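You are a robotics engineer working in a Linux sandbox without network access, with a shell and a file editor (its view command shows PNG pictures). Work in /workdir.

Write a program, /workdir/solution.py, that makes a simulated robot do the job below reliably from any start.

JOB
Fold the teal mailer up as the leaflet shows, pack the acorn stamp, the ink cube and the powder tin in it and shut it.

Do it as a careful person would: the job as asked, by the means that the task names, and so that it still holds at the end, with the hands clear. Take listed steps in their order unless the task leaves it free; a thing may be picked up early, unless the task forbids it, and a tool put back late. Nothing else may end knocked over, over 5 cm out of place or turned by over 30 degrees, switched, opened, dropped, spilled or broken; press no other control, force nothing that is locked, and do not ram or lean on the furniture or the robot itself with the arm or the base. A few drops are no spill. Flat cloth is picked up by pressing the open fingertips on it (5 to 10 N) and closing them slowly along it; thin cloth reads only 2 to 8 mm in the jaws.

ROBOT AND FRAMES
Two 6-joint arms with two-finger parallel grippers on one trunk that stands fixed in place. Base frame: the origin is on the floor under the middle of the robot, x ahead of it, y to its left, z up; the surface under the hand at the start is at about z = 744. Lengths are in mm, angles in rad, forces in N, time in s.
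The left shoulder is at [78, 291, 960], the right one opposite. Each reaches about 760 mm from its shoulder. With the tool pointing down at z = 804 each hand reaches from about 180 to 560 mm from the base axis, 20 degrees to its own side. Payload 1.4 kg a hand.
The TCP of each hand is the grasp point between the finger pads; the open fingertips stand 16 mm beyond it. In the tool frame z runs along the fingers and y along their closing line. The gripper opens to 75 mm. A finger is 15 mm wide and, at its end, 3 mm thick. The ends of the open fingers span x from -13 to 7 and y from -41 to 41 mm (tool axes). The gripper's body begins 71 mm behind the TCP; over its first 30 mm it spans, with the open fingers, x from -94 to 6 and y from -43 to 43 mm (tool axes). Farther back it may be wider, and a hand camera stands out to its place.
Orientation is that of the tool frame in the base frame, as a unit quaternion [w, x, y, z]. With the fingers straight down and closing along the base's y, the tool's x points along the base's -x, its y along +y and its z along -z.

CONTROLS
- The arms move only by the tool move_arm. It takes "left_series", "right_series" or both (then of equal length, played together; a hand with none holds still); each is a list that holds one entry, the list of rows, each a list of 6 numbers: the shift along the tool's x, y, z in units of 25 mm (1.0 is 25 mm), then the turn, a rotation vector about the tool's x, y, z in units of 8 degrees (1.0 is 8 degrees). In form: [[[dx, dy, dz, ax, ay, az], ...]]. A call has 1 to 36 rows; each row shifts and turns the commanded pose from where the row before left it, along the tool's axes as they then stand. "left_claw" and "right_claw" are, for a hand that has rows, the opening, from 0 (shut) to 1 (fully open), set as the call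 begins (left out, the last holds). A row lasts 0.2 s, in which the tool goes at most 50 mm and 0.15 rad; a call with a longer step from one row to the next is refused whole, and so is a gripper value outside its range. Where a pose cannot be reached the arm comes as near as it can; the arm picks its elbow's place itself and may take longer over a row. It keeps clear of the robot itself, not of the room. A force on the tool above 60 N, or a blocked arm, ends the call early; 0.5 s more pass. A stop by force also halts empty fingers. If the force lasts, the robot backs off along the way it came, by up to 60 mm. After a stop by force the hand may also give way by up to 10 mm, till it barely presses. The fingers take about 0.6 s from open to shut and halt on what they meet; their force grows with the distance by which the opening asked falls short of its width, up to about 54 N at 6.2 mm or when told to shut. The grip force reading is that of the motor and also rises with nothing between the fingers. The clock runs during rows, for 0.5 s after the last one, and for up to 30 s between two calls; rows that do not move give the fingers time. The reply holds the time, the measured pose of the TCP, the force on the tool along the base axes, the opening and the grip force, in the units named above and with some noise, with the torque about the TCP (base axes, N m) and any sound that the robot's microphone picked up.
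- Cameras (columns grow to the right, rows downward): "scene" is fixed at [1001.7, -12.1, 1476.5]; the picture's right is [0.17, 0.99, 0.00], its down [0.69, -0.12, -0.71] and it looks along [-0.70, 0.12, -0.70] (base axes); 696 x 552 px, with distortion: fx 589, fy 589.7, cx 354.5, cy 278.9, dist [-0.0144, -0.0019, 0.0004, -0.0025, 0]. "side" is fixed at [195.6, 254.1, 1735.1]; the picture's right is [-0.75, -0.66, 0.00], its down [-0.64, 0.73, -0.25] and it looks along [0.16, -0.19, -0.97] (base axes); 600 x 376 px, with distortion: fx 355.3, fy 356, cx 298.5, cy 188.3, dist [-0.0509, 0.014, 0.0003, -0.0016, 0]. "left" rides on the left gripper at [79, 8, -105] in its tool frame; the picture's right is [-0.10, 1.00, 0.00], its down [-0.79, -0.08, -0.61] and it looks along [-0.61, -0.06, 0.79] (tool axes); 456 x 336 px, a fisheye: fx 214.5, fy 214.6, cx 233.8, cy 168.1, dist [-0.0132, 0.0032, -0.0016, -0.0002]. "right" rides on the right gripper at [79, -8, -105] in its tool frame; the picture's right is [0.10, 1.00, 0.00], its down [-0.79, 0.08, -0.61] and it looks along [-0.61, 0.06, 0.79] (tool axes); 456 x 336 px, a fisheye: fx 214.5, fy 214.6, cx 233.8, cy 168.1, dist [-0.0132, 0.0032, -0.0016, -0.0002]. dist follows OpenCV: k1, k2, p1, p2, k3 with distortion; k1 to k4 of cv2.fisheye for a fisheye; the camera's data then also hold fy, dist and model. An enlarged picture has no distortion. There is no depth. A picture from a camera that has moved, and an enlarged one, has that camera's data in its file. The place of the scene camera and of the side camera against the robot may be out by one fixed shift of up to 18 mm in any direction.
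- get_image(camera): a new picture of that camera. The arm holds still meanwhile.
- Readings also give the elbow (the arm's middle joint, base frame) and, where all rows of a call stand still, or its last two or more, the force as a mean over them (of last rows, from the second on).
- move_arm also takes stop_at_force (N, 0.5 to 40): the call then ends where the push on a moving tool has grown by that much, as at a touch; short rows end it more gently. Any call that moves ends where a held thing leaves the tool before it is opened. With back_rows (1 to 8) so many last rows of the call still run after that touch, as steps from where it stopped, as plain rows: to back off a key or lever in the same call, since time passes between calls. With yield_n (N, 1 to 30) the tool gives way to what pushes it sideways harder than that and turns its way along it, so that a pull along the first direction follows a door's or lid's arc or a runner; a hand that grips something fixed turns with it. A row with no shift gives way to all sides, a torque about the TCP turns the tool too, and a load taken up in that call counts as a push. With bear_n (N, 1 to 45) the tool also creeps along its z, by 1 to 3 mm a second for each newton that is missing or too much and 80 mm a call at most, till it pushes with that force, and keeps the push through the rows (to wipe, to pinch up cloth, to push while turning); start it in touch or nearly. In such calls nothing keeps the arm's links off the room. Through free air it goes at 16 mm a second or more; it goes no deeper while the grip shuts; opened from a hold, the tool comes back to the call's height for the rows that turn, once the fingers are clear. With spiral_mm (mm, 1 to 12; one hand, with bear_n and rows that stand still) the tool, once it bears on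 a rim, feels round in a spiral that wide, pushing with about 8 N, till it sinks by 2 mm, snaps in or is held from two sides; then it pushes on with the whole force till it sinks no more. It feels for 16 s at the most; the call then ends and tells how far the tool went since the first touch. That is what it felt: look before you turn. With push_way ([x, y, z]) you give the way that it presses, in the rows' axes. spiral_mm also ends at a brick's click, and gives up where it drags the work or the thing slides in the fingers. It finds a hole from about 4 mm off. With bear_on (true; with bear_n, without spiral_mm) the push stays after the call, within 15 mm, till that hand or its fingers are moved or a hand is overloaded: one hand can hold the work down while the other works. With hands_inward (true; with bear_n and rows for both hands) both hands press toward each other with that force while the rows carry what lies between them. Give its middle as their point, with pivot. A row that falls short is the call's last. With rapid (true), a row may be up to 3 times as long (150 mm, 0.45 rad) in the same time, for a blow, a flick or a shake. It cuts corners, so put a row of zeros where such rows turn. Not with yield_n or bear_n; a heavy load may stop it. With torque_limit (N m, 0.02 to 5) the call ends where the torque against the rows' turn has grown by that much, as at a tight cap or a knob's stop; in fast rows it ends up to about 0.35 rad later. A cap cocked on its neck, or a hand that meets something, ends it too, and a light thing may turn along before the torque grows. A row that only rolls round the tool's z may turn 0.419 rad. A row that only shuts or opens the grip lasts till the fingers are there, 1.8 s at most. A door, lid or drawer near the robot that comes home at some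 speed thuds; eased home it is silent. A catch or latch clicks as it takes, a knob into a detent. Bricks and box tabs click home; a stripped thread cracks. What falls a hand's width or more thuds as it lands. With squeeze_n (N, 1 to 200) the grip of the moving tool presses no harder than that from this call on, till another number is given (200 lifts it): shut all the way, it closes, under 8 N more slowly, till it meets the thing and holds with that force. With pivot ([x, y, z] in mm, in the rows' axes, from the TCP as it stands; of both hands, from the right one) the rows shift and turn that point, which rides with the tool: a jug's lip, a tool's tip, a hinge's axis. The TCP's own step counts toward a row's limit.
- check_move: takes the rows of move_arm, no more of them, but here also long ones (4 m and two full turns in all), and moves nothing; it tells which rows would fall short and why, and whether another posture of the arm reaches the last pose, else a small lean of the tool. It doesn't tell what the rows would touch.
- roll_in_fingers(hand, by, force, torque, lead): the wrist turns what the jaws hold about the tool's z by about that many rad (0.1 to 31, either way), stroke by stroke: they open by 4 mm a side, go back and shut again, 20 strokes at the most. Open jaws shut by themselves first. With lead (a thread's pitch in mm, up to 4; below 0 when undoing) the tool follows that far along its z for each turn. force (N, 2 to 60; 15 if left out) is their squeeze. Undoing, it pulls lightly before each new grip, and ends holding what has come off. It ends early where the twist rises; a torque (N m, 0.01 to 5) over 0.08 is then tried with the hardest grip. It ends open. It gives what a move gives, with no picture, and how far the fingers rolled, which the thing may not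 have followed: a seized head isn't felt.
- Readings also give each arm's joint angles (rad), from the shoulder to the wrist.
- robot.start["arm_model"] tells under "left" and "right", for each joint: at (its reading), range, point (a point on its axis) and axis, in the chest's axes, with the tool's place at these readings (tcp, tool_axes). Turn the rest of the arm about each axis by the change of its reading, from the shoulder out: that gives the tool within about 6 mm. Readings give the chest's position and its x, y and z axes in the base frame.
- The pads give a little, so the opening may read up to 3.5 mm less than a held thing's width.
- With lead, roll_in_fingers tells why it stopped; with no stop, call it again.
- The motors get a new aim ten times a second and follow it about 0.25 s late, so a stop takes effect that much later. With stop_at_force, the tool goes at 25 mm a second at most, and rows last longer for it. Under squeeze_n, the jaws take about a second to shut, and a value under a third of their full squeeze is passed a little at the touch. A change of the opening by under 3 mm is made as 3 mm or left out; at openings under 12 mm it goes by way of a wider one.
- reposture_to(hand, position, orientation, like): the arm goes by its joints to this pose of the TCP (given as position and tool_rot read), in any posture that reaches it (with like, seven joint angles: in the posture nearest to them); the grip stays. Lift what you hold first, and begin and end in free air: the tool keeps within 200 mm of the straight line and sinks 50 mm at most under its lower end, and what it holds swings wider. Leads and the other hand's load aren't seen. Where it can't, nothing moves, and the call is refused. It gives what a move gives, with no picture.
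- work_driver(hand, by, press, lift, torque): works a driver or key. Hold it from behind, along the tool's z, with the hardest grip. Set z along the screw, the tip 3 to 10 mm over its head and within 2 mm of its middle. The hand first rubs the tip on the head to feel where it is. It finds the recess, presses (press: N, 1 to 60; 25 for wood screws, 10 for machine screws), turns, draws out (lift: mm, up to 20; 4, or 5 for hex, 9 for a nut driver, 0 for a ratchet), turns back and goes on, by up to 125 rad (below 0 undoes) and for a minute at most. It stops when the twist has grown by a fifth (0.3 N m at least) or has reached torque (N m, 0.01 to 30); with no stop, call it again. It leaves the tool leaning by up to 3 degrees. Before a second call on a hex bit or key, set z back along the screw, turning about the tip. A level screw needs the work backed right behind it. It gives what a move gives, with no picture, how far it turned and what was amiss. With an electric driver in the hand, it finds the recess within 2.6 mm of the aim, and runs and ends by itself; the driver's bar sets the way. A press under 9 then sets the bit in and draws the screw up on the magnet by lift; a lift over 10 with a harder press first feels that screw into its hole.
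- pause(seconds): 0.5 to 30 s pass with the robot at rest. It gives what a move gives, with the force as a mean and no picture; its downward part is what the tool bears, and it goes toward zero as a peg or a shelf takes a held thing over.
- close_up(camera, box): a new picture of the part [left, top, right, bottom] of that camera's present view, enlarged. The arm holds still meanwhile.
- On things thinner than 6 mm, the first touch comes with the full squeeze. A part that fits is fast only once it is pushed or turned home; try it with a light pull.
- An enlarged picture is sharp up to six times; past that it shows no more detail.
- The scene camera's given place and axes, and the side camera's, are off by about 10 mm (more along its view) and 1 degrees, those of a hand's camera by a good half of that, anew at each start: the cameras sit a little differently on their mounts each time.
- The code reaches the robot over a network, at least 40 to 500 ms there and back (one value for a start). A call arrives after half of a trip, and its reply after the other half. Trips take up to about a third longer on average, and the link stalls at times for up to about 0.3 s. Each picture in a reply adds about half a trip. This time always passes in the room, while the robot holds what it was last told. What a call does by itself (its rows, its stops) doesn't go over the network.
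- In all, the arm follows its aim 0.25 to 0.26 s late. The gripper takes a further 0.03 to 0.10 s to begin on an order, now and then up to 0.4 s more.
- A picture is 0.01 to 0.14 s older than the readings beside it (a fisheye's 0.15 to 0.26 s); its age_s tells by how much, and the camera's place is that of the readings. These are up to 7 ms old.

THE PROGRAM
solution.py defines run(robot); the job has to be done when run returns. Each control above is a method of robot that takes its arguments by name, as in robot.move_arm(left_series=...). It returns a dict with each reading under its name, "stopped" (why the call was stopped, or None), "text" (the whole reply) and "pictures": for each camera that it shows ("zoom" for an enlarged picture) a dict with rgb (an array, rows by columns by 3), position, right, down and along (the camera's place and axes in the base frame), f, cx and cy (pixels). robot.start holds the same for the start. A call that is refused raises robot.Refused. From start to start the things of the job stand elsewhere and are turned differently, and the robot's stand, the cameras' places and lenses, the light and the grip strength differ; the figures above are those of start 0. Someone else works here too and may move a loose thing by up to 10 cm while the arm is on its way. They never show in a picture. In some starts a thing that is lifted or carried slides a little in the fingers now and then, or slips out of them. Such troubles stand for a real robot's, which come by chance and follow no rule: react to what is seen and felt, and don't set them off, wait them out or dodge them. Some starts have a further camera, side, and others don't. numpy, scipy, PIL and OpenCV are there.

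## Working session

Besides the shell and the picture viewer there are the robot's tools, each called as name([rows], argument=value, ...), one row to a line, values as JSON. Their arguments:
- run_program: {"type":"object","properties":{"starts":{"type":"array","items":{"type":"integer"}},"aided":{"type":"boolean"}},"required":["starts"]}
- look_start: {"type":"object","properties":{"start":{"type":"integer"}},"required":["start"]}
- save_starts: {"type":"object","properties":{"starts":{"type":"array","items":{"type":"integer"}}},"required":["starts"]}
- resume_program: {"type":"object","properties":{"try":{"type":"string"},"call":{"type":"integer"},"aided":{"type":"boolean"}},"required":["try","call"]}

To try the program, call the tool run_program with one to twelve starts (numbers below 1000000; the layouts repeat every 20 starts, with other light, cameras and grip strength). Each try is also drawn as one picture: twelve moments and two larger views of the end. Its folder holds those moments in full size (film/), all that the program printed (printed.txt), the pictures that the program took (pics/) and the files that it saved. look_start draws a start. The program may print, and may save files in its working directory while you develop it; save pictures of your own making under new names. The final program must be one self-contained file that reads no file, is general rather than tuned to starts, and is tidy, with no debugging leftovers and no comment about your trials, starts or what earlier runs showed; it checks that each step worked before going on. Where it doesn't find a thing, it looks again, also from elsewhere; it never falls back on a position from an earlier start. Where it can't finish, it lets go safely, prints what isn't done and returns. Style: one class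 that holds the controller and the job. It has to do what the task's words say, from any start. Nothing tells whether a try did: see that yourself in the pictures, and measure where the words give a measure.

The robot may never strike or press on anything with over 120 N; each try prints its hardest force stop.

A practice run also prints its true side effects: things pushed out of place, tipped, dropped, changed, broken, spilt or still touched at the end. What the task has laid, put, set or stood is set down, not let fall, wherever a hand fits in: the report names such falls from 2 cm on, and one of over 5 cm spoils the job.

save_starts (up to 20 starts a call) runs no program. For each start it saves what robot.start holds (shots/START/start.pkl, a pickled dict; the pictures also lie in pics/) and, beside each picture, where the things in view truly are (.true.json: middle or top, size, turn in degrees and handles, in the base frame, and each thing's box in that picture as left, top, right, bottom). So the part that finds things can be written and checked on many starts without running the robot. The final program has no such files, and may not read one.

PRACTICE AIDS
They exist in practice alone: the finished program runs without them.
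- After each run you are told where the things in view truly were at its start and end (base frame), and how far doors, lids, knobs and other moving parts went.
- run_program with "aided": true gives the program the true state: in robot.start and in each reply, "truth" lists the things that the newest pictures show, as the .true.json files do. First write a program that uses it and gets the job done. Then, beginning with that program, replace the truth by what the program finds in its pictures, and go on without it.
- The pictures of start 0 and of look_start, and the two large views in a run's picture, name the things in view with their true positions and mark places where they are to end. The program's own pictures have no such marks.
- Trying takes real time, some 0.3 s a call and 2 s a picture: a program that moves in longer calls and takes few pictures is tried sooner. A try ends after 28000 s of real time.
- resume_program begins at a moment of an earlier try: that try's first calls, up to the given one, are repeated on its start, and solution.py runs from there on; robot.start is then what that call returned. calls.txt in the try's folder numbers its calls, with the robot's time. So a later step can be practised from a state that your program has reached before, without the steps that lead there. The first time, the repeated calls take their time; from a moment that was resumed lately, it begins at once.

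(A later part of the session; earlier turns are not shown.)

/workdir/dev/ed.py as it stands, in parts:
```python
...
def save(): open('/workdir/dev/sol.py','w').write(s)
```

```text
truly, parts that move: teal mailer front wall turns from 90 (shut) to 0 (open) degrees: 0 at the start, 0 to 160.5 on the way, 89.3 at the end; teal mailer right front ear turns from 90 (shut) to 0 (open) degrees: -0 at the start, -75.6 to 168.8 on the way, 89.5 at the end; teal mailer right outer wall turns from 90 (shut) to 0 (open) degrees: -0 at the start, -0 to 90.4 on the way, 89.5 at the end; teal mailer right wall top turns from 90 (shut) to 0 (open) degrees: 0 at the start, 0 to 133.9 on the way, 85.1 at the end; teal mailer back wall turns from 90 (shut) to 0 (open) degrees: -0 at the start, -0 to 161.4 on the way, 91 at the end; teal mailer right back ear turns from 90 (shut) to 0 (open) degrees: 0 at the start, -78.9 to 166.9 on the way, 89.5 at the end; teal mailer left front ear turns from 90 (shut) to 0 (open) degrees: -0 at the start, -75.6 to 170.6 on the way, 89.5 at the end; teal mailer right inner wall turns from 90 (shut) to 0 (open) degrees: 0 at the start, 0 to 110.6 on the way, 94.2 at the end

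start 235: the program ran to its end; ended at 840 s after 497 calls; force stops 0; side effects: none; picture: runs/105_start235/film.png
truly, at the start (base frame, mm): teal mailer middle [312.0, 124.0, 735.0], turned -78.0 degrees; acorn stamp middle [291.0, -231.0, 752.0], turned 81.0 degrees; teal mailer inside top [316.0, 125.0, 737.0], turned -78.0 degrees; ink cube middle [362.0, -245.0, 751.0], turned 67.0 degrees; powder tin middle [430.0, -270.0, 751.0], turned 85.0 degrees; stamp set parts board middle [361.0, -249.0, 738.0], turned 75.0 degrees; teal mailer right front ear middle [257.0, -6.0, 735.0], turned to -0.0 degrees (shut 90.0, open 0.0); teal mailer front wall middle [231.0, 107.0, 735.0], turned to 0.0 degrees (shut 90.0, open 0.0); teal mailer right inner wall middle [352.0, -60.0, 735.0], turned to 0.0 degrees (shut 90.0, open 0.0); teal mailer right outer wall middle [338.0, 2.0, 735.0], turned to -0.0 degrees (shut 90.0, open 0.0); teal mailer right wall top middle [345.0, -29.0, 735.0], turned to 0.0 degrees (shut 90.0, open 0.0); teal mailer right back ear middle [416.0, 28.0, 735.0], turned to 0.0 degrees (shut 90.0, open 0.0); teal mailer back wall middle [393.0, 142.0, 735.0], turned to -0.0 degrees (shut 90.0, open 0.0); teal mailer left front ear middle [208.0, 221.0, 735.0], turned to -0.0 degrees (shut 90.0, open 0.0); teal mailer left outer wall middle [286.0, 247.0, 735.0], turned to -0.0 degrees (shut 90.0, open 0.0); teal mailer left wall top middle [279.0, 278.0, 735.0], turned to 0.0 degrees (shut 90.0, open 0.0)
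truly, at the end (base frame, mm): teal mailer middle [353.0, 121.0, 735.0], turned -91.0 degrees; acorn stamp middle [352.0, 80.0, 747.0], turned 88.0 degrees; teal mailer inside top [357.0, 120.0, 737.0], turned -91.0 degrees; ink cube middle [352.0, 127.0, 746.0], turned 178.0 degrees; powder tin middle [353.0, 172.0, 746.0], turned 170.0 degrees; stamp set parts board middle [368.0, -245.0, 738.0], turned 76.0 degrees; teal mailer left wall top middle [355.0, 213.0, 794.0], turned to 84.9 degrees (shut 90.0, open 0.0); teal mailer left front ear middle [324.0, 214.0, 763.0], turned to 89.5 degrees (shut 90.0, open 0.0); teal mailer left outer wall middle [355.0, 217.0, 765.0], turned to 89.5 degrees (shut 90.0, open 0.0); teal mailer left inner wall middle [355.0, 209.0, 766.0], turned to 94.3 degrees (shut 90.0, open 0.0); teal mailer left lid wing middle [356.0, 205.0, 770.0], turned to 88.9 degrees (shut 90.0, open 0.0); teal mailer left back ear middle [385.0, 212.0, 763.0], turned to 89.5 degrees (shut 90.0, open 0.0); teal mailer lid middle [353.0, 121.0, 791.0], turned to 91.3 degrees (shut 90.0, open 0.0); teal mailer front wall middle [299.0, 122.0, 764.0], turned to 89.1 degrees (shut 90.0, open 0.0); teal mailer tuck flap middle [302.0, 122.0, 763.0], turned to 88.3 degrees (shut 90.0, open 0.0); teal mailer back wall middle [406.0, 119.0, 765.0], turned to 91.3 degrees (shut 90.0, open 0.0)
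truly, parts that move: teal mailer right front ear turns from 90 (shut) to 0 (open) degrees: -0 at the start, -77.3 to 170.3 on the way, 89.5 at the end; teal mailer front wall turns from 90 (shut) to 0 (open) degrees: 0 at the start, 0 to 161 on the way, 89.1 at the end; teal mailer right inner wall turns from 90 (shut) to 0 (open) degrees: 0 at the start, 0 to 110.6 on the way, 92.4 at the end; teal mailer right outer wall turns from 90 (shut) to 0 (open) degrees: -0 at the start, -0 to 90.4 on the way, 89.5 at the end; teal mailer right wall top turns from 90 (shut) to 0 (open) degrees: 0 at the start, 0 to 141.8 on the way, 86.9 at the end; teal mailer right back ear turns from 90 (shut) to 0 (open) degrees: 0 at the start, -77.5 to 167.4 on the way, 89.5 at the end; teal mailer back wall turns from 90 (shut) to 0 (open) degrees: -0 at the start, -0 to 160.8 on the way, 91.3 at the end; teal mailer left front ear turns from 90 (shut) to 0 (open) degrees: -0 at the start, -77.3 to 170 on the way, 89.5 at the end

start 240: the program ran to its end; ended at 884 s after 492 calls; force stops 0; side effects: none; picture: runs/105_start240/film.png
truly, at the start (base frame, mm): teal mailer middle [340.0, 232.0, 746.0], turned -64.0 degrees; acorn stamp middle [431.0, -208.0, 763.0], turned -124.0 degrees; teal mailer inside top [343.0, 234.0, 747.0], turned -64.0 degrees; ink cube middle [370.0, -162.0, 761.0], turned -138.0 degrees; powder tin middle [315.0, -108.0, 761.0], turned -120.0 degrees; stamp set parts board middle [372.0, -159.0, 748.0], turned -130.0 degrees; teal mailer right front ear middle [317.0, 92.0, 746.0], turned to -0.0 degrees (shut 90.0, open 0.0); teal mailer front wall middle [265.0, 196.0, 746.0], turned to 0.0 degrees (shut 90.0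, open 0.0); teal mailer right outer wall middle [395.0, 120.0, 746.0], turned to -0.0 degrees (shut 90.0, open 0.0); teal mailer right wall top middle [409.0, 91.0, 746.0], turned to 0.0 degrees (shut 90.0, open 0.0); teal mailer right inner wall middle [423.0, 63.0, 746.0], turned to 0.0 degrees (shut 90.0, open 0.0); teal mailer right back ear middle [464.0, 164.0, 746.0], turned to 0.0 degrees (shut 90.0, open 0.0); teal mailer back wall middle [414.0, 269.0, 746.0], turned to -0.0 degrees (shut 90.0, open 0.0); teal mailer left front ear middle [215.0, 301.0, 746.0], turned to -0.0 degrees (shut 90.0, open 0.0); teal mailer left outer wall middle [285.0, 345.0, 746.0], turned to -0.0 degrees (shut 90.0, open 0.0); teal mailer left wall top middle [270.0, 374.0, 746.0], turned to 0.0 degrees (shut 90.0, open 0.0)
truly, at the end (base frame, mm): teal mailer middle [371.0, 130.0, 746.0], turned -86.0 degrees; acorn stamp middle [367.0, 177.0, 757.0], turned -86.0 degrees; teal mailer inside top [375.0, 130.0, 747.0], turned -86.0 degrees; ink cube middle [370.0, 129.0, 756.0], turned -87.0 degrees; powder tin middle [372.0, 85.0, 756.0], turned -60.0 degrees; teal mailer left wall top middle [364.0, 222.0, 804.0], turned to 84.3 degrees (shut 90.0, open 0.0); teal mailer left front ear middle [334.0, 220.0, 774.0], turned to 89.5 degrees (shut 90.0, open 0.0); teal mailer left outer wall middle [364.0, 225.0, 775.0], turned to 89.5 degrees (shut 90.0, open 0.0); teal mailer left inner wall middle [365.0, 218.0, 776.0], turned to 95.0 degrees (shut 90.0, open 0.0); teal mailer left lid wing middle [366.0, 214.0, 780.0], turned to 88.9 degrees (shut 90.0, open 0.0); stamp set parts board middle [373.0, -159.0, 748.0], turned -130.0 degrees; teal mailer left back ear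 middle [394.0, 224.0, 773.0], turned to 89.5 degrees (shut 90.0, open 0.0); teal mailer lid middle [371.0, 130.0, 801.0], turned to 91.3 degrees (shut 90.0, open 0.0); teal mailer front wall middle [316.0, 126.0, 775.0], turned to 89.2 degrees (shut 90.0, open 0.0); teal mailer tuck flap middle [319.0, 126.0, 774.0], turned to 88.3 degrees (shut 90.0, open 0.0); teal mailer back wall middle [424.0, 133.0, 775.0], turned to 91.2 degrees (shut 90.0, open 0.0)
truly, parts that move: teal mailer right front ear turns from 90 (shut) to 0 (open) degrees: -0 at the start, -76.5 to 171.2 on the way, 89.5 at the end; teal mailer front wall turns from 90 (shut) to 0 (open) degrees: 0 at the start, 0 to 160.8 on the way, 89.2 at the end; teal mailer right outer wall turns from 90 (shut) to 0 (open) degrees: -0 at the start, -0 to 90.4 on the way, 89.5 at the end; teal mailer right wall top turns from 90 (shut) to 0 (open) degrees: 0 at the start, 0 to 141.1 on the way, 84.8 at the end; teal mailer right inner wall turns from 90 (shut) to 0 (open) degrees: 0 at the start, 0 to 107.9 on the way, 94.4 at the end; teal mailer right back ear turns from 90 (shut) to 0 (open) degrees: 0 at the start, -78.7 to 163.3 on the way, 89.5 at the end; teal mailer back wall turns from 90 (shut) to 0 (open) degrees: -0 at the start, -0 to 161.2 on the way, 91.2 at the end; teal mailer left front ear turns from 90 (shut) to 0 (open) degrees: -0 at the start, -76.5 to 170.1 on the way, 89.5 at the end

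start 241: the program ran to its end; ended at 876 s after 465 calls; force stops 0; side effects: none; picture: runs/105_start241/film.png
truly, at the start (base frame, mm): teal mailer middle [273.0, 65.0, 748.0], turned -84.0 degrees; acorn stamp middle [418.0, -196.0, 765.0], turned 77.0 degrees; teal mailer inside top [277.0, 65.0, 750.0], turned -84.0 degrees; ink cube middle [488.0, -216.0, 764.0], turned 63.0 degrees; powder tin middle [555.0, -246.0, 763.0], turned 81.0 degrees; teal mailer back wall middle [356.0, 73.0, 748.0], turned to -0.0 degrees (shut 90.0, open 0.0); teal mailer left back ear middle [343.0, 188.0, 748.0], turned to 0.0 degrees (shut 90.0, open 0.0); teal mailer lid middle [437.0, 81.0, 748.0], turned to -0.0 degrees (shut 90.0, open 0.0); teal mailer left outer wall middle [261.0, 189.0, 748.0], turned to -0.0 degrees (shut 90.0, open 0.0); teal mailer right back ear middle [366.0, -43.0, 748.0], turned to 0.0 degrees (shut 90.0, open 0.0); teal mailer front wall middle [191.0, 57.0, 748.0], turned to 0.0 degrees (shut 90.0, open 0.0); teal mailer left lid wing middle [427.0, 186.0, 748.0], turned to 0.0 degrees (shut 90.0, open 0.0); teal mailer right outer wall middle [285.0, -60.0, 748.0], turned to -0.0 degrees (shut 90.0, open 0.0); teal mailer left wall top middle [258.0, 221.0, 748.0], turned to 0.0 degrees (shut 90.0, open 0.0); teal mailer right lid wing middle [448.0, -24.0, 748.0], turned to 0.0 degrees (shut 90.0, open 0.0); teal mailer left front ear middle [181.0, 172.0, 748.0], turned to -0.0 degrees (shut 90.0, open 0.0)
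truly, at the end (base frame, mm): teal mailer middle [378.0, 124.0, 748.0], turned -96.0 degrees; acorn stamp middle [373.0, 77.0, 760.0], turned 172.0 degrees; teal mailer inside top [382.0, 124.0, 750.0], turned -96.0 degrees; ink cube middle [376.0, 123.0, 759.0], turned 175.0 degrees; powder tin middle [381.0, 177.0, 758.0], turned 161.0 degrees; teal mailer left wall top middle [387.0, 217.0, 806.0], turned to 93.9 degrees (shut 90.0, open 0.0); teal mailer left front ear middle [357.0, 220.0, 776.0], turned to 89.5 degrees (shut 90.0, open 0.0); teal mailer left outer wall middle [388.0, 220.0, 778.0], turned to 89.6 degrees (shut 90.0, open 0.0); teal mailer left lid wing middle [388.0, 209.0, 783.0], turned to 88.1 degrees (shut 90.0, open 0.0); teal mailer left inner wall middle [387.0, 213.0, 778.0], turned to 86.1 degrees (shut 90.0, open 0.0); teal mailer left back ear middle [417.0, 214.0, 776.0], turned to 89.5 degrees (shut 90.0, open 0.0); stamp set parts board middle [487.0, -217.0, 751.0], turned 71.0 degrees; teal mailer front wall middle [324.0, 130.0, 777.0], turned to 89.2 degrees (shut 90.0, open 0.0); teal mailer lid middle [379.0, 124.0, 804.0], turned to 91.5 degrees (shut 90.0, open 0.0); teal mailer tuck flap middle [327.0, 130.0, 776.0], turned to 88.0 degrees (shut 90.0, open 0.0); teal mailer back wall middle [431.0, 119.0, 778.0], turned to 91.0 degrees (shut 90.0, open 0.0)
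truly, parts that move: teal mailer back wall turns from 90 (shut) to 0 (open) degrees: -0 at the start, -0.1 to 159.9 on the way, 91 at the end; teal mailer left back ear turns from 90 (shut) to 0 (open) degrees: 0 at the start, -74.5 to 170.8 on the way, 89.5 at the end; teal mailer lid turns from 90 (shut) to 0 (open) degrees: -0 at the start, -57.9 to 91.5 on the way, 91.5 at the end; teal mailer left outer wall turns from 90 (shut) to 0 (open) degrees: -0 at the start, -0 to 90.4 on the way, 89.6 at the end; teal mailer right back ear turns from 90 (shut) to 0 (open) degrees: 0 at the start, -74.5 to 159.6 on the way, 89.5 at the end; teal mailer front wall turns from 90 (shut) to 0 (open) degrees: 0 at the start, 0 to 161.1 on the way, 89.2 at the end; teal mailer left lid wing turns from 90 (shut) to 0 (open) degrees: 0 at the start, -0.9 to 117.2 on the way, 88.1 at the end; teal mailer right outer wall turns from 90 (shut) to 0 (open) degrees: -0 at the start, -0 to 90.4 on the way, 89.6 at the end

start 244: the program ran to its end; ended at 859 s after 518 calls; force stops 1, the hardest at 60 N; side effects: none; picture: runs/105_start244/film.png
truly, at the start (base frame, mm): teal mailer middle [251.0, 174.0, 749.0], turned -63.0 degrees; acorn stamp middle [490.0, -180.0, 766.0], turned -143.0 degrees; teal mailer inside top [255.0, 176.0, 750.0], turned -63.0 degrees; ink cube middle [449.0, -119.0, 764.0], turned -157.0 degrees; powder tin middle [418.0, -51.0, 765.0], turned -139.0 degrees; teal mailer right outer wall middle [308.0, 63.0, 749.0], turned to -0.0 degrees (shut 90.0, open 0.0); teal mailer back wall middle [325.0, 212.0, 749.0], turned to -0.0 degrees (shut 90.0, open 0.0); teal mailer right back ear middle [377.0, 108.0,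 749.0], turned to 0.0 degrees (shut 90.0, open 0.0); teal mailer right wall top middle [323.0, 34.0, 749.0], turned to 0.0 degrees (shut 90.0, open 0.0); teal mailer front wall middle [178.0, 136.0, 749.0], turned to 0.0 degrees (shut 90.0, open 0.0); teal mailer right front ear middle [232.0, 34.0, 749.0], turned to -0.0 degrees (shut 90.0, open 0.0); teal mailer right inner wall middle [338.0, 6.0, 749.0], turned to 0.0 degrees (shut 90.0, open 0.0); teal mailer right lid wing middle [446.0, 156.0, 749.0], turned to 0.0 degrees (shut 90.0, open 0.0); teal mailer lid middle [397.0, 249.0, 749.0], turned to -0.0 degrees (shut 90.0, open 0.0); teal mailer left back ear middle [271.0, 315.0, 749.0], turned to 0.0 degrees (shut 90.0, open 0.0); teal mailer left outer wall middle [194.0, 285.0, 749.0], turned to -0.0 degrees (shut 90.0, open 0.0)
truly, at the end (base frame, mm): teal mailer middle [334.0, 171.0, 749.0], turned -82.0 degrees; acorn stamp middle [326.0, 214.0, 760.0], turned -82.0 degrees; teal mailer inside top [338.0, 171.0, 750.0], turned -82.0 degrees; ink cube middle [335.0, 171.0, 759.0], turned -81.0 degrees; powder tin middle [344.0, 125.0, 760.0], turned -74.0 degrees; teal mailer left wall top middle [321.0, 262.0, 807.0], turned to 85.6 degrees (shut 90.0, open 0.0); teal mailer left outer wall middle [321.0, 266.0, 778.0], turned to 89.5 degrees (shut 90.0, open 0.0); teal mailer left lid wing middle [323.0, 255.0, 783.0], turned to 88.9 degrees (shut 90.0, open 0.0); teal mailer left inner wall middle [322.0, 259.0, 779.0], turned to 93.7 degrees (shut 90.0, open 0.0); teal mailer left front ear middle [291.0, 258.0, 777.0], turned to 89.5 degrees (shut 90.0, open 0.0); teal mailer left back ear middle [350.0, 266.0, 776.0], turned to 89.5 degrees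 (shut 90.0, open 0.0); teal mailer lid middle [334.0, 171.0, 804.0], turned to 91.3 degrees (shut 90.0, open 0.0); teal mailer back wall middle [387.0, 178.0, 778.0], turned to 91.3 degrees (shut 90.0, open 0.0); teal mailer front wall middle [280.0, 163.0, 778.0], turned to 89.1 degrees (shut 90.0, open 0.0); teal mailer tuck flap middle [283.0, 163.0, 777.0], turned to 88.3 degrees (shut 90.0, open 0.0); stamp set parts board middle [457.0, -121.0, 752.0], turned -147.0 degrees
truly, parts that move: teal mailer right outer wall turns from 90 (shut) to 0 (open) degrees: -0 at the start, -0 to 90.4 on the way, 89.5 at the end; teal mailer back wall turns from 90 (shut) to 0 (open) degrees: -0 at the start, -0 to 161.6 on the way, 91.3 at the end; teal mailer right back ear turns from 90 (shut) to 0 (open) degrees: 0 at the start, -78.9 to 165.4 on the way, 89.5 at the end; teal mailer right wall top turns from 90 (shut) to 0 (open) degrees: 0 at the start, 0 to 125.4 on the way, 83.7 at the end; teal mailer front wall turns from 90 (shut) to 0 (open) degrees: 0 at the start, 0 to 161.3 on the way, 89.1 at the end; teal mailer right front ear turns from 90 (shut) to 0 (open) degrees: -0 at the start, -77.9 to 168.1 on the way, 89.5 at the end; teal mailer right inner wall turns from 90 (shut) to 0 (open) degrees: 0 at the start, -1.9 to 108.1 on the way, 95.5 at the end; teal mailer right lid wing turns from 90 (shut) to 0 (open) degrees: 0 at the start, -0.3 to 172 on the way, 89 at the end

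start 247: the program ran to its end; ended at 912 s after 506 calls; force stops 0; side effects: none; picture: runs/105_start247/film.png
truly, at the start (base frame, mm): teal mailer middle [297.0, 283.0, 734.0], turned -55.0 degrees; acorn stamp middle [312.0, -212.0, 750.0], turned -160.0 degrees; teal mailer inside top [301.0, 285.0, 736.0], turned -55.0 degrees; ink cube middle [289.0, -139.0, 750.0], turned -174.0 degrees; powder tin middle [278.0, -63.0, 750.0], turned -156.0 degrees; stamp set parts board middle [293.0, -138.0, 736.0], turned -166.0 degrees; teal mailer right outer wall middle [369.0, 180.0, 734.0], turned to -0.0 degrees (shut 90.0, open 0.0); teal mailer right wall top middle [387.0, 153.0, 734.0], turned to 0.0 degrees (shut 90.0, open 0.0); teal mailer right front ear middle [296.0, 141.0, 734.0], turned to -0.0 degrees (shut 90.0, open 0.0); teal mailer right back ear middle [431.0, 234.0, 734.0], turned to 0.0 degrees (shut 90.0, open 0.0); teal mailer right inner wall middle [405.0, 127.0, 734.0], turned to 0.0 degrees (shut 90.0, open 0.0); teal mailer front wall middle [229.0, 236.0, 734.0], turned to 0.0 degrees (shut 90.0, open 0.0); teal mailer back wall middle [366.0, 330.0, 734.0], turned to -0.0 degrees (shut 90.0, open 0.0); teal mailer right lid wing middle [493.0, 290.0, 734.0], turned to 0.0 degrees (shut 90.0, open 0.0); teal mailer lid middle [433.0, 376.0, 734.0], turned to -0.0 degrees (shut 90.0, open 0.0); teal mailer left outer wall middle [226.0, 385.0, 734.0], turned to -0.0 degrees (shut 90.0, open 0.0)
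truly, at the end (base frame, mm): teal mailer middle [376.0, 131.0, 734.0], turned -88.0 degrees; acorn stamp middle [378.0, 88.0, 746.0], turned -89.0 degrees; ink cube middle [377.0, 134.0, 745.0], turned -179.0 degrees; powder tin middle [376.0, 180.0, 745.0], turned -148.0 degrees; teal mailer left wall top middle [373.0, 224.0, 793.0], turned to 81.4 degrees (shut 90.0, open 0.0); teal mailer left front ear middle [343.0, 223.0, 762.0], turned to 89.5 degrees (shut 90.0, open 0.0); stamp set parts board middle [294.0, -137.0, 736.0], turned -166.0 degrees; teal mailer left outer wall middle [373.0, 227.0, 763.0], turned to 89.6 degrees (shut 90.0, open 0.0); teal mailer left inner wall middle [373.0, 220.0, 765.0], turned to 97.8 degrees (shut 90.0, open 0.0); teal mailer left lid wing middle [374.0, 216.0, 769.0], turned to 88.9 degrees (shut 90.0, open 0.0); teal mailer left back ear middle [403.0, 225.0, 761.0], turned to 89.5 degrees (shut 90.0, open 0.0); teal mailer lid middle [377.0, 131.0, 790.0], turned to 91.5 degrees (shut 90.0, open 0.0); teal mailer front wall middle [322.0, 129.0, 763.0], turned to 89.4 degrees (shut 90.0, open 0.0); teal mailer tuck flap middle [325.0, 129.0, 762.0], turned to 88.0 degrees (shut 90.0, open 0.0); teal mailer back wall middle [430.0, 133.0, 763.0], turned to 91.0 degrees (shut 90.0, open 0.0); teal mailer right wall top middle [379.0, 38.0, 792.0], turned to 84.3 degrees (shut 90.0, open 0.0)
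truly, parts that move: teal mailer right outer wall turns from 90 (shut) to 0 (open) degrees: -0 at the start, -0 to 90.4 on the way, 89.5 at the end; teal mailer right wall top turns from 90 (shut) to 0 (open) degrees: 0 at the start, -0.5 to 133.2 on the way, 84.3 at the end; teal mailer right front ear turns from 90 (shut) to 0 (open) degrees: -0 at the start, -68.7 to 170 on the way, 89.5 at the end; teal mailer right back ear turns from 90 (shut) to 0 (open) degrees: 0 at the start, -75.3 to 168.6 on the way, 89.5 at the end; teal mailer right inner wall turns from 90 (shut) to 0 (open) degrees: 0 at the start, -0.8 to 106.9 on the way, 95 at the end; teal mailer front wall turns from 90 (shut) to 0 (open) degrees: 0 at the start, 0 to 158.4 on the way, 89.4 at the end; teal mailer back wall turns from 90 (shut) to 0 (open) degrees: -0 at the start, -0.1 to 160.1 on the way, 91 at the end; teal mailer right lid wing turns from 90 (shut) to 0 (open) degrees: 0 at the start, -1.3 to 172 on the way, 89 at the end

start 249: the program ran to its end; ended at 868 s after 531 calls; force stops 0; side effects: none; picture: runs/105_start249/film.png
truly, at the start (base frame, mm): teal mailer middle [414.0, 271.0, 741.0], turned -37.0 degrees; acorn stamp middle [613.0, -116.0, 757.0], turned -112.0 degrees; teal mailer inside top [417.0, 274.0, 742.0], turned -37.0 degrees; ink cube middle [541.0, -82.0, 756.0], turned -126.0 degrees; powder tin middle [474.0, -39.0, 756.0], turned -108.0 degrees; teal mailer front wall middle [365.0, 205.0, 741.0], turned to 0.0 degrees (shut 90.0, open 0.0); teal mailer left front ear middle [273.0, 275.0, 741.0], turned to -0.0 degrees (shut 90.0, open 0.0); teal mailer right front ear middle [459.0, 136.0, 741.0], turned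 to -0.0 degrees (shut 90.0, open 0.0); teal mailer left outer wall middle [314.0, 346.0, 741.0], turned to -0.0 degrees (shut 90.0, open 0.0); teal mailer left wall top middle [288.0, 366.0, 741.0], turned to 0.0 degrees (shut 90.0, open 0.0); teal mailer right outer wall middle [515.0, 196.0, 741.0], turned to -0.0 degrees (shut 90.0, open 0.0); teal mailer back wall middle [464.0, 338.0, 741.0], turned to -0.0 degrees (shut 90.0, open 0.0); teal mailer left inner wall middle [263.0, 385.0, 741.0], turned to 0.0 degrees (shut 90.0, open 0.0); teal mailer left back ear middle [370.0, 406.0, 741.0], turned to 0.0 degrees (shut 90.0, open 0.0); teal mailer right wall top middle [540.0, 177.0, 741.0], turned to 0.0 degrees (shut 90.0, open 0.0); teal mailer right back ear middle [556.0, 267.0, 741.0], turned to 0.0 degrees (shut 90.0, open 0.0)
truly, at the end (base frame, mm): teal mailer middle [367.0, 196.0, 741.0], turned -88.0 degrees; acorn stamp middle [371.0, 252.0, 752.0], turned -3.0 degrees; ink cube middle [365.0, 203.0, 751.0], turned -88.0 degrees; powder tin middle [368.0, 157.0, 751.0], turned -43.0 degrees; teal mailer left wall top middle [364.0, 288.0, 799.0], turned to 94.2 degrees (shut 90.0, open 0.0); teal mailer left front ear middle [333.0, 287.0, 769.0], turned to 89.5 degrees (shut 90.0, open 0.0); teal mailer left outer wall middle [364.0, 291.0, 770.0], turned to 89.6 degrees (shut 90.0, open 0.0); teal mailer left lid wing middle [365.0, 281.0, 775.0], turned to 88.2 degrees (shut 90.0, open 0.0); teal mailer left inner wall middle [364.0, 285.0, 770.0], turned to 85.8 degrees (shut 90.0, open 0.0); teal mailer left back ear middle [393.0, 289.0, 768.0], turned to 89.5 degrees (shut 90.0, open 0.0); teal mailer lid middle [368.0, 196.0, 796.0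], turned to 91.4 degrees (shut 90.0, open 0.0); teal mailer front wall middle [313.0, 193.0, 770.0], turned to 89.3 degrees (shut 90.0, open 0.0); teal mailer tuck flap middle [316.0, 194.0, 769.0], turned to 88.1 degrees (shut 90.0, open 0.0); teal mailer back wall middle [421.0, 198.0, 770.0], turned to 91.1 degrees (shut 90.0, open 0.0); teal mailer right wall top middle [371.0, 103.0, 799.0], turned to 94.6 degrees (shut 90.0, open 0.0); teal mailer right lid wing middle [371.0, 110.0, 775.0], turned to 88.1 degrees (shut 90.0, open 0.0)
truly, parts that move: teal mailer front wall turns from 90 (shut) to 0 (open) degrees: 0 at the start, -0.1 to 161.2 on the way, 89.3 at the end; teal mailer left front ear turns from 90 (shut) to 0 (open) degrees: -0 at the start, -77.7 to 171.1 on the way, 89.5 at the end; teal mailer right front ear turns from 90 (shut) to 0 (open) degrees: -0 at the start, -77.7 to 170.3 on the way, 89.5 at the end; teal mailer left outer wall turns from 90 (shut) to 0 (open) degrees: -0 at the start, -0 to 90.4 on the way, 89.6 at the end; teal mailer left wall top turns from 90 (shut) to 0 (open) degrees: 0 at the start, 0 to 143.3 on the way, 94.2 at the end; teal mailer right outer wall turns from 90 (shut) to 0 (open) degrees: -0 at the start, -0 to 89.9 on the way, 89.6 at the end; teal mailer back wall turns from 90 (shut) to 0 (open) degrees: -0 at the start, -0 to 161.2 on the way, 91.1 at the end; teal mailer left inner wall turns from 90 (shut) to 0 (open) degrees: 0 at the start, 0 to 110.5 on the way, 85.8 at the end

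start 256: the program ran to its end; ended at 992 s after 525 calls; force stops 0; side effects: none; picture: runs/105_start256/film.png
truly, at the start (base frame, mm): teal mailer middle [454.0, 179.0, 746.0], turned -71.0 degrees; acorn stamp middle [617.0, -73.0, 763.0], turned -27.0 degrees; teal mailer inside top [457.0, 180.0, 748.0], turned -71.0 degrees; ink cube middle [578.0, -140.0, 762.0], turned -41.0 degrees; powder tin middle [529.0, -202.0, 763.0], turned -23.0 degrees; teal mailer front wall middle [375.0, 153.0, 746.0], turned to 0.0 degrees (shut 90.0, open 0.0); teal mailer left front ear middle [339.0, 263.0, 746.0], turned to -0.0 degrees (shut 90.0, open 0.0); teal mailer left outer wall middle [414.0, 298.0, 746.0], turned to -0.0 degrees (shut 90.0, open 0.0); teal mailer right front ear middle [413.0, 43.0, 746.0], turned to -0.0 degrees (shut 90.0, open 0.0); teal mailer left wall top middle [403.0, 328.0, 746.0], turned to 0.0 degrees (shut 90.0, open 0.0); teal mailer right outer wall middle [493.0, 61.0, 746.0], turned to -0.0 degrees (shut 90.0, open 0.0); teal mailer back wall middle [532.0, 206.0, 746.0], turned to -0.0 degrees (shut 90.0, open 0.0); teal mailer left inner wall middle [393.0, 359.0, 746.0], turned to 0.0 degrees (shut 90.0, open 0.0); teal mailer left back ear middle [494.0, 315.0, 746.0], turned to 0.0 degrees (shut 90.0, open 0.0); teal mailer right wall top middle [504.0, 30.0, 746.0], turned to 0.0 degrees (shut 90.0, open 0.0); teal mailer right back ear middle [568.0, 95.0, 746.0], turned to 0.0 degrees (shut 90.0, open 0.0)
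truly, at the end (base frame, mm): teal mailer middle [374.0, 137.0, 746.0], turned -88.0 degrees; acorn stamp middle [373.0, 193.0, 758.0], turned 1.0 degrees; ink cube middle [374.0, 143.0, 757.0], turned 1.0 degrees; powder tin middle [376.0, 93.0, 757.0], turned 55.0 degrees; teal mailer left wall top middle [371.0, 230.0, 805.0], turned to 80.6 degrees (shut 90.0, open 0.0); teal mailer left front ear middle [341.0, 229.0, 774.0], turned to 89.5 degrees (shut 90.0, open 0.0); teal mailer left outer wall middle [371.0, 233.0, 775.0], turned to 89.6 degrees (shut 90.0, open 0.0); teal mailer left inner wall middle [371.0, 226.0, 777.0], turned to 98.6 degrees (shut 90.0, open 0.0); teal mailer left lid wing middle [372.0, 222.0, 781.0], turned to 88.9 degrees (shut 90.0, open 0.0); teal mailer left back ear middle [401.0, 230.0, 773.0], turned to 89.5 degrees (shut 90.0, open 0.0); teal mailer lid middle [374.0, 137.0, 802.0], turned to 91.3 degrees (shut 90.0, open 0.0); teal mailer front wall middle [319.0, 135.0, 775.0], turned to 89.2 degrees (shut 90.0, open 0.0); teal mailer tuck flap middle [322.0, 135.0, 774.0], turned to 88.2 degrees (shut 90.0, open 0.0); teal mailer back wall middle [427.0, 138.0, 775.0], turned to 91.2 degrees (shut 90.0, open 0.0); stamp set parts board middle [577.0, -137.0, 749.0], turned -34.0 degrees; teal mailer right wall top middle [376.0, 44.0, 805.0], turned to 82.4 degrees (shut 90.0, open 0.0)
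truly, parts that move: teal mailer front wall turns from 90 (shut) to 0 (open) degrees: 0 at the start, 0 to 160.1 on the way, 89.2 at the end; teal mailer left front ear turns from 90 (shut) to 0 (open) degrees: -0 at the start, -74.4 to 171.8 on the way, 89.5 at the end; teal mailer left outer wall turns from 90 (shut) to 0 (open) degrees: -0 at the start, -0 to 90.4 on the way, 89.6 at the end; teal mailer right front ear turns from 90 (shut) to 0 (open) degrees: -0 at the start, -74.4 to 171.5 on the way, 89.5 at the end; teal mailer left wall top turns from 90 (shut) to 0 (open) degrees: 0 at the start, 0 to 122.1 on the way, 80.6 at the end; teal mailer right outer wall turns from 90 (shut) to 0 (open) degrees: -0 at the start, -0 to 90.4 on the way, 89.6 at the end; teal mailer back wall turns from 90 (shut) to 0 (open) degrees: -0 at the start, -0 to 160.8 on the way, 91.2 at the end; teal mailer left inner wall turns from 90 (shut) to 0 (open) degrees: 0 at the start, 0 to 109.7 on the way, 98.6 at the end
```

```bash
cd /workdir; wc -c runs/105_*/printed.txt; for d in runs/105_*; do echo $d reposture: $(grep reposture $d/calls.txt | awk '{printf "%s(%ss) ",$1,$2}'); done; python - <<'E'
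from PIL import Image, ImageDraw
import glob
ds=sorted(glob.glob('runs/105_*'))
W=Image.new('RGB',(5*380,2*302))
for i,d in enumerate(ds):
    f=sorted(glob.glob(d+'/film/*.png'))[-1]
    im=Image.open(f).convert('RGB').resize((380,302));ImageDraw.Draw(im).text((4,4),d[-3:],fill='yellow')
    W.paste(im,((i%5)*380,(i//5)*302))
W.save('v/end105.png')
W=Image.new('RGB',(5*380,2*280))
for i,d in enumerate(ds):
    f=sorted(glob.glob(d+'/pics/*_right.png'))[-1]
    im=Image.open(f).convert('RGB').resize((380,280));ImageDraw.Draw(im).text((4,4),d[-3:],fill='yellow')
    W.paste(im,((i%5)*380,(i//5)*280))
W.save('v/end105h.png')
E
cmp solution.py dev/final_105.py && echo same
```

```text
0 runs/105_start230/printed.txt
0 runs/105_start231/printed.txt
0 runs/105_start232/printed.txt
0 runs/105_start235/printed.txt
0 runs/105_start240/printed.txt
0 runs/105_start241/printed.txt
0 runs/105_start244/printed.txt
0 runs/105_start247/printed.txt
0 runs/105_start249/printed.txt
0 runs/105_start256/printed.txt
0 total
runs/105_start230 reposture: 76(102.0s) 88(121.6s) 321(532.2s) 322(533.0s) 454(735.8s) 455(736.5s)
runs/105_start231 reposture:
runs/105_start232 reposture:
runs/105_start235 reposture:
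runs/105_start240 reposture: 251(461.6s) 252(462.6s) 313(572.5s) 314(573.4s) 456(805.7s) 457(806.6s)
runs/105_start241 reposture: 429(796.0s) 430(797.0s)
runs/105_start244 reposture: 99(142.4s) 280(468.4s) 281(469.2s) 343(570.3s) 344(571.1s)
runs/105_start247 reposture:
runs/105_start249 reposture:
runs/105_start256 reposture: 473(886.0s) 474(887.0s)
same
```

View /workdir/v/end105.png

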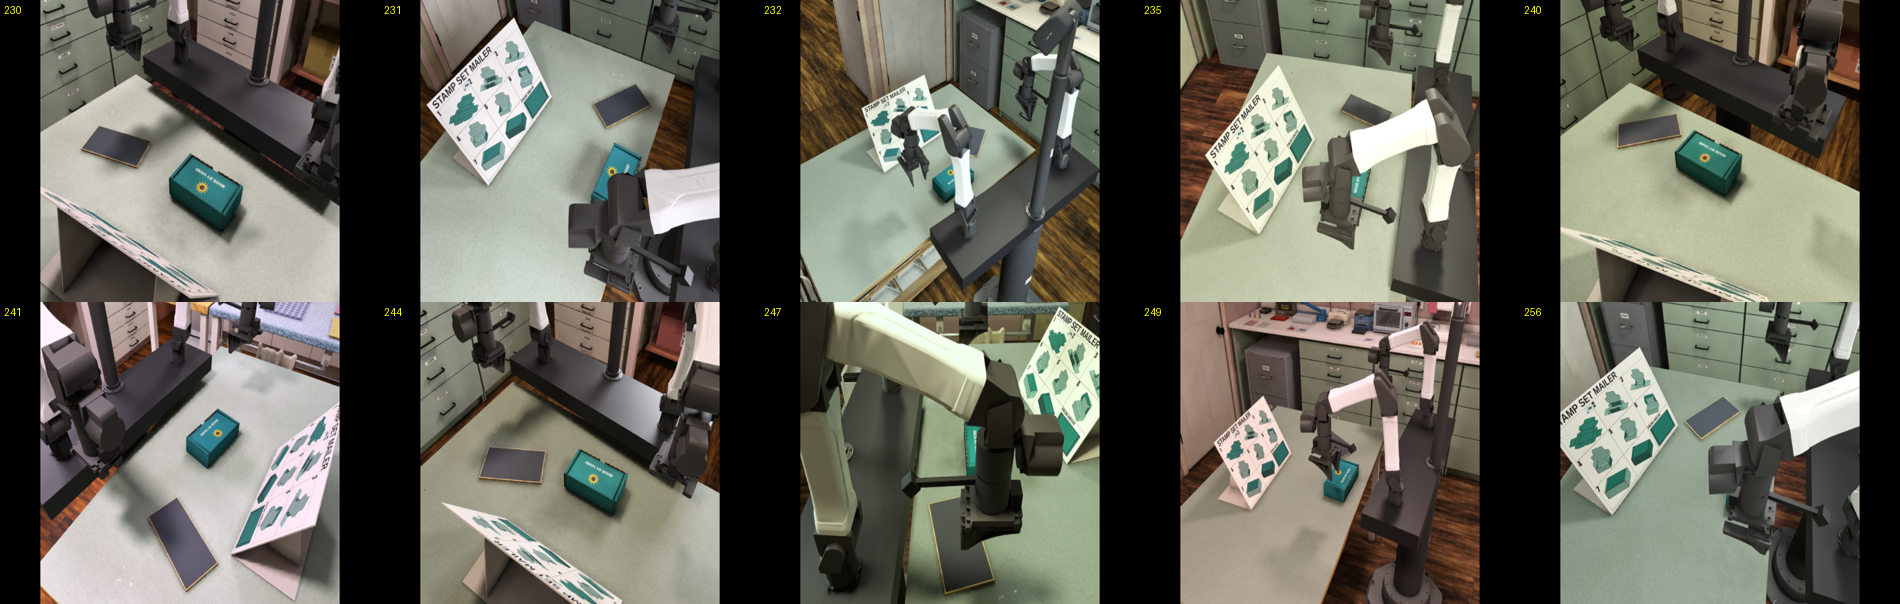

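View /workdir/v/end105h.png

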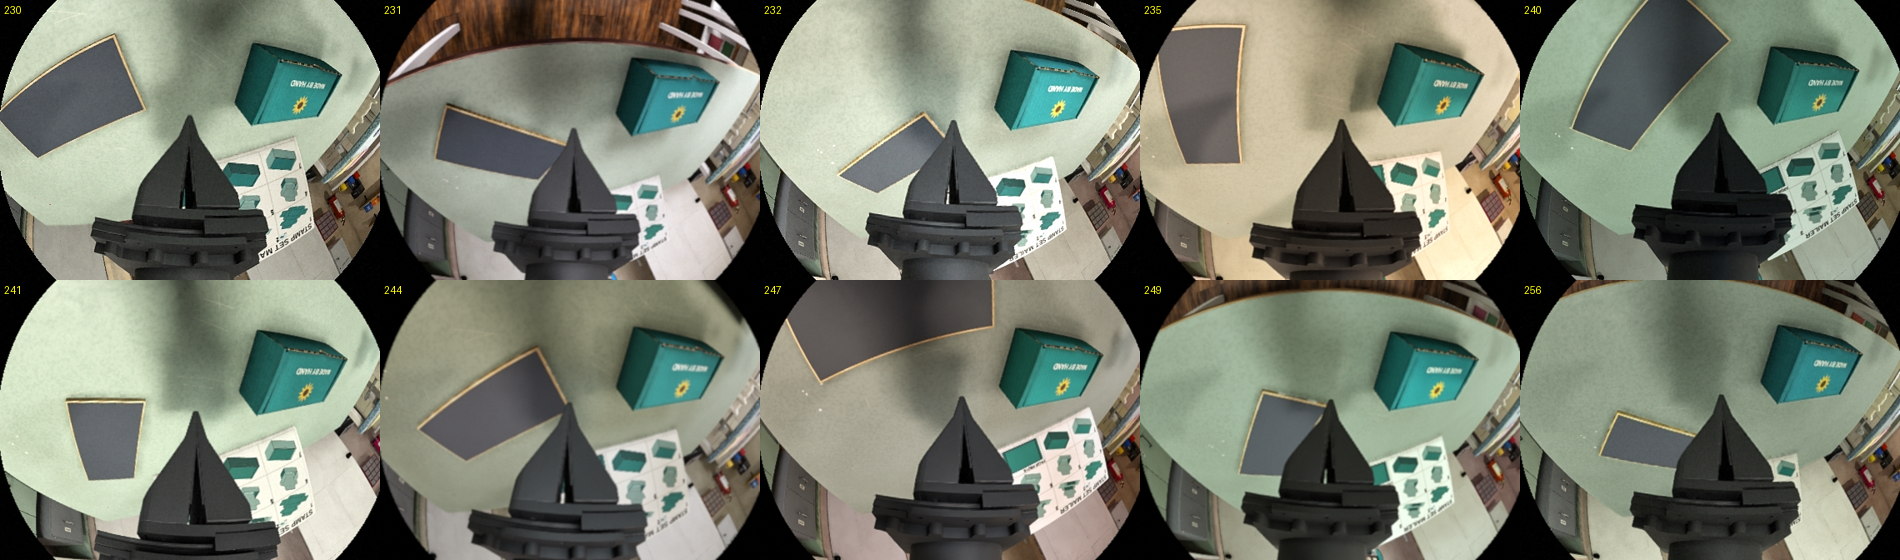

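```bash
cd /workdir; cat > solution.py <<'E'
def run(robot):
    s=robot.start
    print(s['stopped'], {k:s[k] for k in s if k.endswith(('_position','_force','_gap'))})
E
```

```text
(no output)
```

resume_program(try="105_start244", call=279)

```text
start 244: the program ran to its end; ended at 466 s after 0 calls; force stops 0; side effects: so mailer is still touched; picture: runs/106_start244/film.png
truly, at the start (base frame, mm): teal mailer middle [251.0, 174.0, 749.0], turned -63.0 degrees; acorn stamp middle [490.0, -180.0, 766.0], turned -143.0 degrees; teal mailer inside top [255.0, 176.0, 750.0], turned -63.0 degrees; ink cube middle [449.0, -119.0, 764.0], turned -157.0 degrees; powder tin middle [418.0, -51.0, 765.0], turned -139.0 degrees; teal mailer right outer wall middle [308.0, 63.0, 749.0], turned to -0.0 degrees (shut 90.0, open 0.0); teal mailer back wall middle [325.0, 212.0, 749.0], turned to -0.0 degrees (shut 90.0, open 0.0); teal mailer right back ear middle [377.0, 108.0, 749.0], turned to 0.0 degrees (shut 90.0, open 0.0); teal mailer right wall top middle [323.0, 34.0, 749.0], turned to 0.0 degrees (shut 90.0, open 0.0); teal mailer front wall middle [178.0, 136.0, 749.0], turned to 0.0 degrees (shut 90.0, open 0.0); teal mailer right front ear middle [232.0, 34.0, 749.0], turned to -0.0 degrees (shut 90.0, open 0.0); teal mailer right inner wall middle [338.0, 6.0, 749.0], turned to 0.0 degrees (shut 90.0, open 0.0); teal mailer right lid wing middle [446.0, 156.0, 749.0], turned to 0.0 degrees (shut 90.0, open 0.0); teal mailer lid middle [397.0, 249.0, 749.0], turned to -0.0 degrees (shut 90.0, open 0.0); teal mailer left back ear middle [271.0, 315.0, 749.0], turned to 0.0 degrees (shut 90.0, open 0.0); teal mailer left outer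 wall middle [194.0, 285.0, 749.0], turned to -0.0 degrees (shut 90.0, open 0.0)
truly, at the end (base frame, mm): teal mailer middle [347.0, 245.0, 749.0], turned -82.0 degrees; acorn stamp middle [493.0, -186.0, 766.0], turned -142.0 degrees; teal mailer inside top [351.0, 246.0, 750.0], turned -82.0 degrees; ink cube middle [450.0, -125.0, 764.0], turned -156.0 degrees; powder tin middle [416.0, -58.0, 765.0], turned -138.0 degrees; teal mailer left outer wall middle [334.0, 340.0, 778.0], turned to 89.5 degrees (shut 90.0, open 0.0); teal mailer left inner wall middle [335.0, 333.0, 779.0], turned to 96.2 degrees (shut 90.0, open 0.0); teal mailer left wall top middle [334.0, 337.0, 807.0], turned to 83.0 degrees (shut 90.0, open 0.0); teal mailer left back ear middle [365.0, 341.0, 778.0], turned to 89.4 degrees (shut 90.0, open 0.0); teal mailer front wall middle [293.0, 237.0, 778.0], turned to 87.6 degrees (shut 90.0, open 0.0); teal mailer back wall middle [402.0, 253.0, 778.0], turned to 87.1 degrees (shut 90.0, open 0.0); teal mailer right front ear middle [330.0, 148.0, 777.0], turned to 86.5 degrees (shut 90.0, open 0.0); teal mailer right back ear middle [392.0, 156.0, 778.0], turned to 84.7 degrees (shut 90.0, open 0.0); teal mailer right outer wall middle [365.0, 121.0, 749.0], turned to 0.3 degrees (shut 90.0, open 0.0); teal mailer left lid wing middle [417.0, 362.0, 851.0], turned to 1.3 degrees (shut 90.0, open 0.0); teal mailer right wall top middle [370.0, 89.0, 749.0], turned to 0.1 degrees (shut 90.0, open 0.0)
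truly, parts that move: teal mailer right outer wall turns from 90 (shut) to 0 (open) degrees: -0 at the start, -0 to 2.8 on the way, 0.3 at the end; teal mailer back wall turns from 90 (shut) to 0 (open) degrees: -0 at the start, -0 to 161.6 on the way, 87.1 at the end; teal mailer right back ear turns from 90 (shut) to 0 (open) degrees: 0 at the start, -78.9 to 165.9 on the way, 84.7 at the end; teal mailer right wall top turns from 90 (shut) to 0 (open) degrees: 0 at the start, 0 to 0.1 on the way, 0.1 at the end; teal mailer front wall turns from 90 (shut) to 0 (open) degrees: 0 at the start, 0 to 161.3 on the way, 87.6 at the end; teal mailer right front ear turns from 90 (shut) to 0 (open) degrees: -0 at the start, -78.1 to 169.1 on the way, 86.5 at the end; teal mailer right inner wall turns from 90 (shut) to 0 (open) degrees: 0 at the start, 0 to 0 on the way, -0 at the end; teal mailer right lid wing turns from 90 (shut) to 0 (open) degrees: 0 at the start, -0.2 to 0.3 on the way, -0.2 at the end
stopped in row 1 (left hand): the held thing left the tool; the commanded pose is now the measured one {'left_position': [329.6, 335.9, 770.9], 'left_force': [0.4, -0.7, 0.2], 'left_finger_gap': 13.0, 'left_finger_force': 0.1, 'right_position': [333.7, 230.0, 785.2], 'right_force': [0.1, -0.6, 3.4], 'right_finger_gap': 0.0, 'right_finger_force': 38.0}
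```

resume_program(try="105_start244", call=342)

```text
start 244: the program ran to its end; ended at 569 s after 0 calls; force stops 0; side effects: so mailer is still touched; so mailer right side is still touched; so mailer right inner is still touched; picture: runs/107_start244/film.png
truly, at the start (base frame, mm): teal mailer middle [251.0, 174.0, 749.0], turned -63.0 degrees; acorn stamp middle [490.0, -180.0, 766.0], turned -143.0 degrees; teal mailer inside top [255.0, 176.0, 750.0], turned -63.0 degrees; ink cube middle [449.0, -119.0, 764.0], turned -157.0 degrees; powder tin middle [418.0, -51.0, 765.0], turned -139.0 degrees; teal mailer right outer wall middle [308.0, 63.0, 749.0], turned to -0.0 degrees (shut 90.0, open 0.0); teal mailer back wall middle [325.0, 212.0, 749.0], turned to -0.0 degrees (shut 90.0, open 0.0); teal mailer right back ear middle [377.0, 108.0, 749.0], turned to 0.0 degrees (shut 90.0, open 0.0); teal mailer right wall top middle [323.0, 34.0, 749.0], turned to 0.0 degrees (shut 90.0, open 0.0); teal mailer front wall middle [178.0, 136.0, 749.0], turned to 0.0 degrees (shut 90.0, open 0.0); teal mailer right front ear middle [232.0, 34.0, 749.0], turned to -0.0 degrees (shut 90.0, open 0.0); teal mailer right inner wall middle [338.0, 6.0, 749.0], turned to 0.0 degrees (shut 90.0, open 0.0); teal mailer right lid wing middle [446.0, 156.0, 749.0], turned to 0.0 degrees (shut 90.0, open 0.0); teal mailer lid middle [397.0, 249.0, 749.0], turned to -0.0 degrees (shut 90.0, open 0.0); teal mailer left back ear middle [271.0, 315.0, 749.0], turned to 0.0 degrees (shut 90.0, open 0.0); teal mailer left outer wall middle [194.0, 285.0, 749.0], turned to -0.0 degrees (shut 90.0, open 0.0)
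truly, at the end (base frame, mm): teal mailer middle [347.0, 244.0, 749.0], turned -82.0 degrees; acorn stamp middle [493.0, -186.0, 766.0], turned -142.0 degrees; teal mailer inside top [351.0, 244.0, 750.0], turned -82.0 degrees; ink cube middle [450.0, -125.0, 764.0], turned -156.0 degrees; powder tin middle [416.0, -58.0, 765.0], turned -138.0 degrees; teal mailer right inner wall middle [358.0, 161.0, 780.0], turned to 90.1 degrees (shut 90.0, open 0.0); teal mailer right outer wall middle [360.0, 149.0, 778.0], turned to 90.3 degrees (shut 90.0, open 0.0); teal mailer right front ear middle [329.0, 148.0, 777.0], turned to 89.8 degrees (shut 90.0, open 0.0); teal mailer right wall top middle [359.0, 152.0, 808.0], turned to 77.5 degrees (shut 90.0, open 0.0); teal mailer right back ear middle [390.0, 156.0, 777.0], turned to 89.8 degrees (shut 90.0, open 0.0); teal mailer left inner wall middle [335.0, 332.0, 778.0], turned to 90.4 degrees (shut 90.0, open 0.0); teal mailer front wall middle [292.0, 236.0, 778.0], turned to 88.2 degrees (shut 90.0, open 0.0); teal mailer left outer wall middle [334.0, 339.0, 778.0], turned to 89.5 degrees (shut 90.0, open 0.0); teal mailer left front ear middle [303.0, 331.0, 777.0], turned to 89.4 degrees (shut 90.0, open 0.0); teal mailer back wall middle [401.0, 251.0, 778.0], turned to 88.7 degrees (shut 90.0, open 0.0); teal mailer left wall top middle [334.0, 335.0, 807.0], turned to 88.9 degrees (shut 90.0, open 0.0)
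truly, parts that move: teal mailer right outer wall turns from 90 (shut) to 0 (open) degrees: -0 at the start, -0 to 90.4 on the way, 90.3 at the end; teal mailer back wall turns from 90 (shut) to 0 (open) degrees: -0 at the start, -0 to 88.7 on the way, 88.7 at the end; teal mailer right back ear turns from 90 (shut) to 0 (open) degrees: 0 at the start, 0 to 98.8 on the way, 89.8 at the end; teal mailer right wall top turns from 90 (shut) to 0 (open) degrees: 0 at the start, 0 to 156 on the way, 77.5 at the end; teal mailer front wall turns from 90 (shut) to 0 (open) degrees: 0 at the start, 0 to 88.2 on the way, 88.2 at the end; teal mailer right front ear turns from 90 (shut) to 0 (open) degrees: -0 at the start, -0 to 98.7 on the way, 89.8 at the end; teal mailer right inner wall turns from 90 (shut) to 0 (open) degrees: 0 at the start, -1.4 to 90.1 on the way, 90.1 at the end; teal mailer right lid wing turns from 90 (shut) to 0 (open) degrees: 0 at the start, -0.2 to 0 on the way, -0.2 at the end
None {'left_position': [337.4, 276.6, 763.9], 'left_force': [0.9, -0.2, 16.3], 'left_finger_gap': 0.0, 'left_finger_force': 38.5, 'right_position': [338.8, 177.3, 792.4], 'right_force': [3.8, 3.4, 4.2], 'right_finger_gap': 18.2, 'right_finger_force': 45.1}
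```

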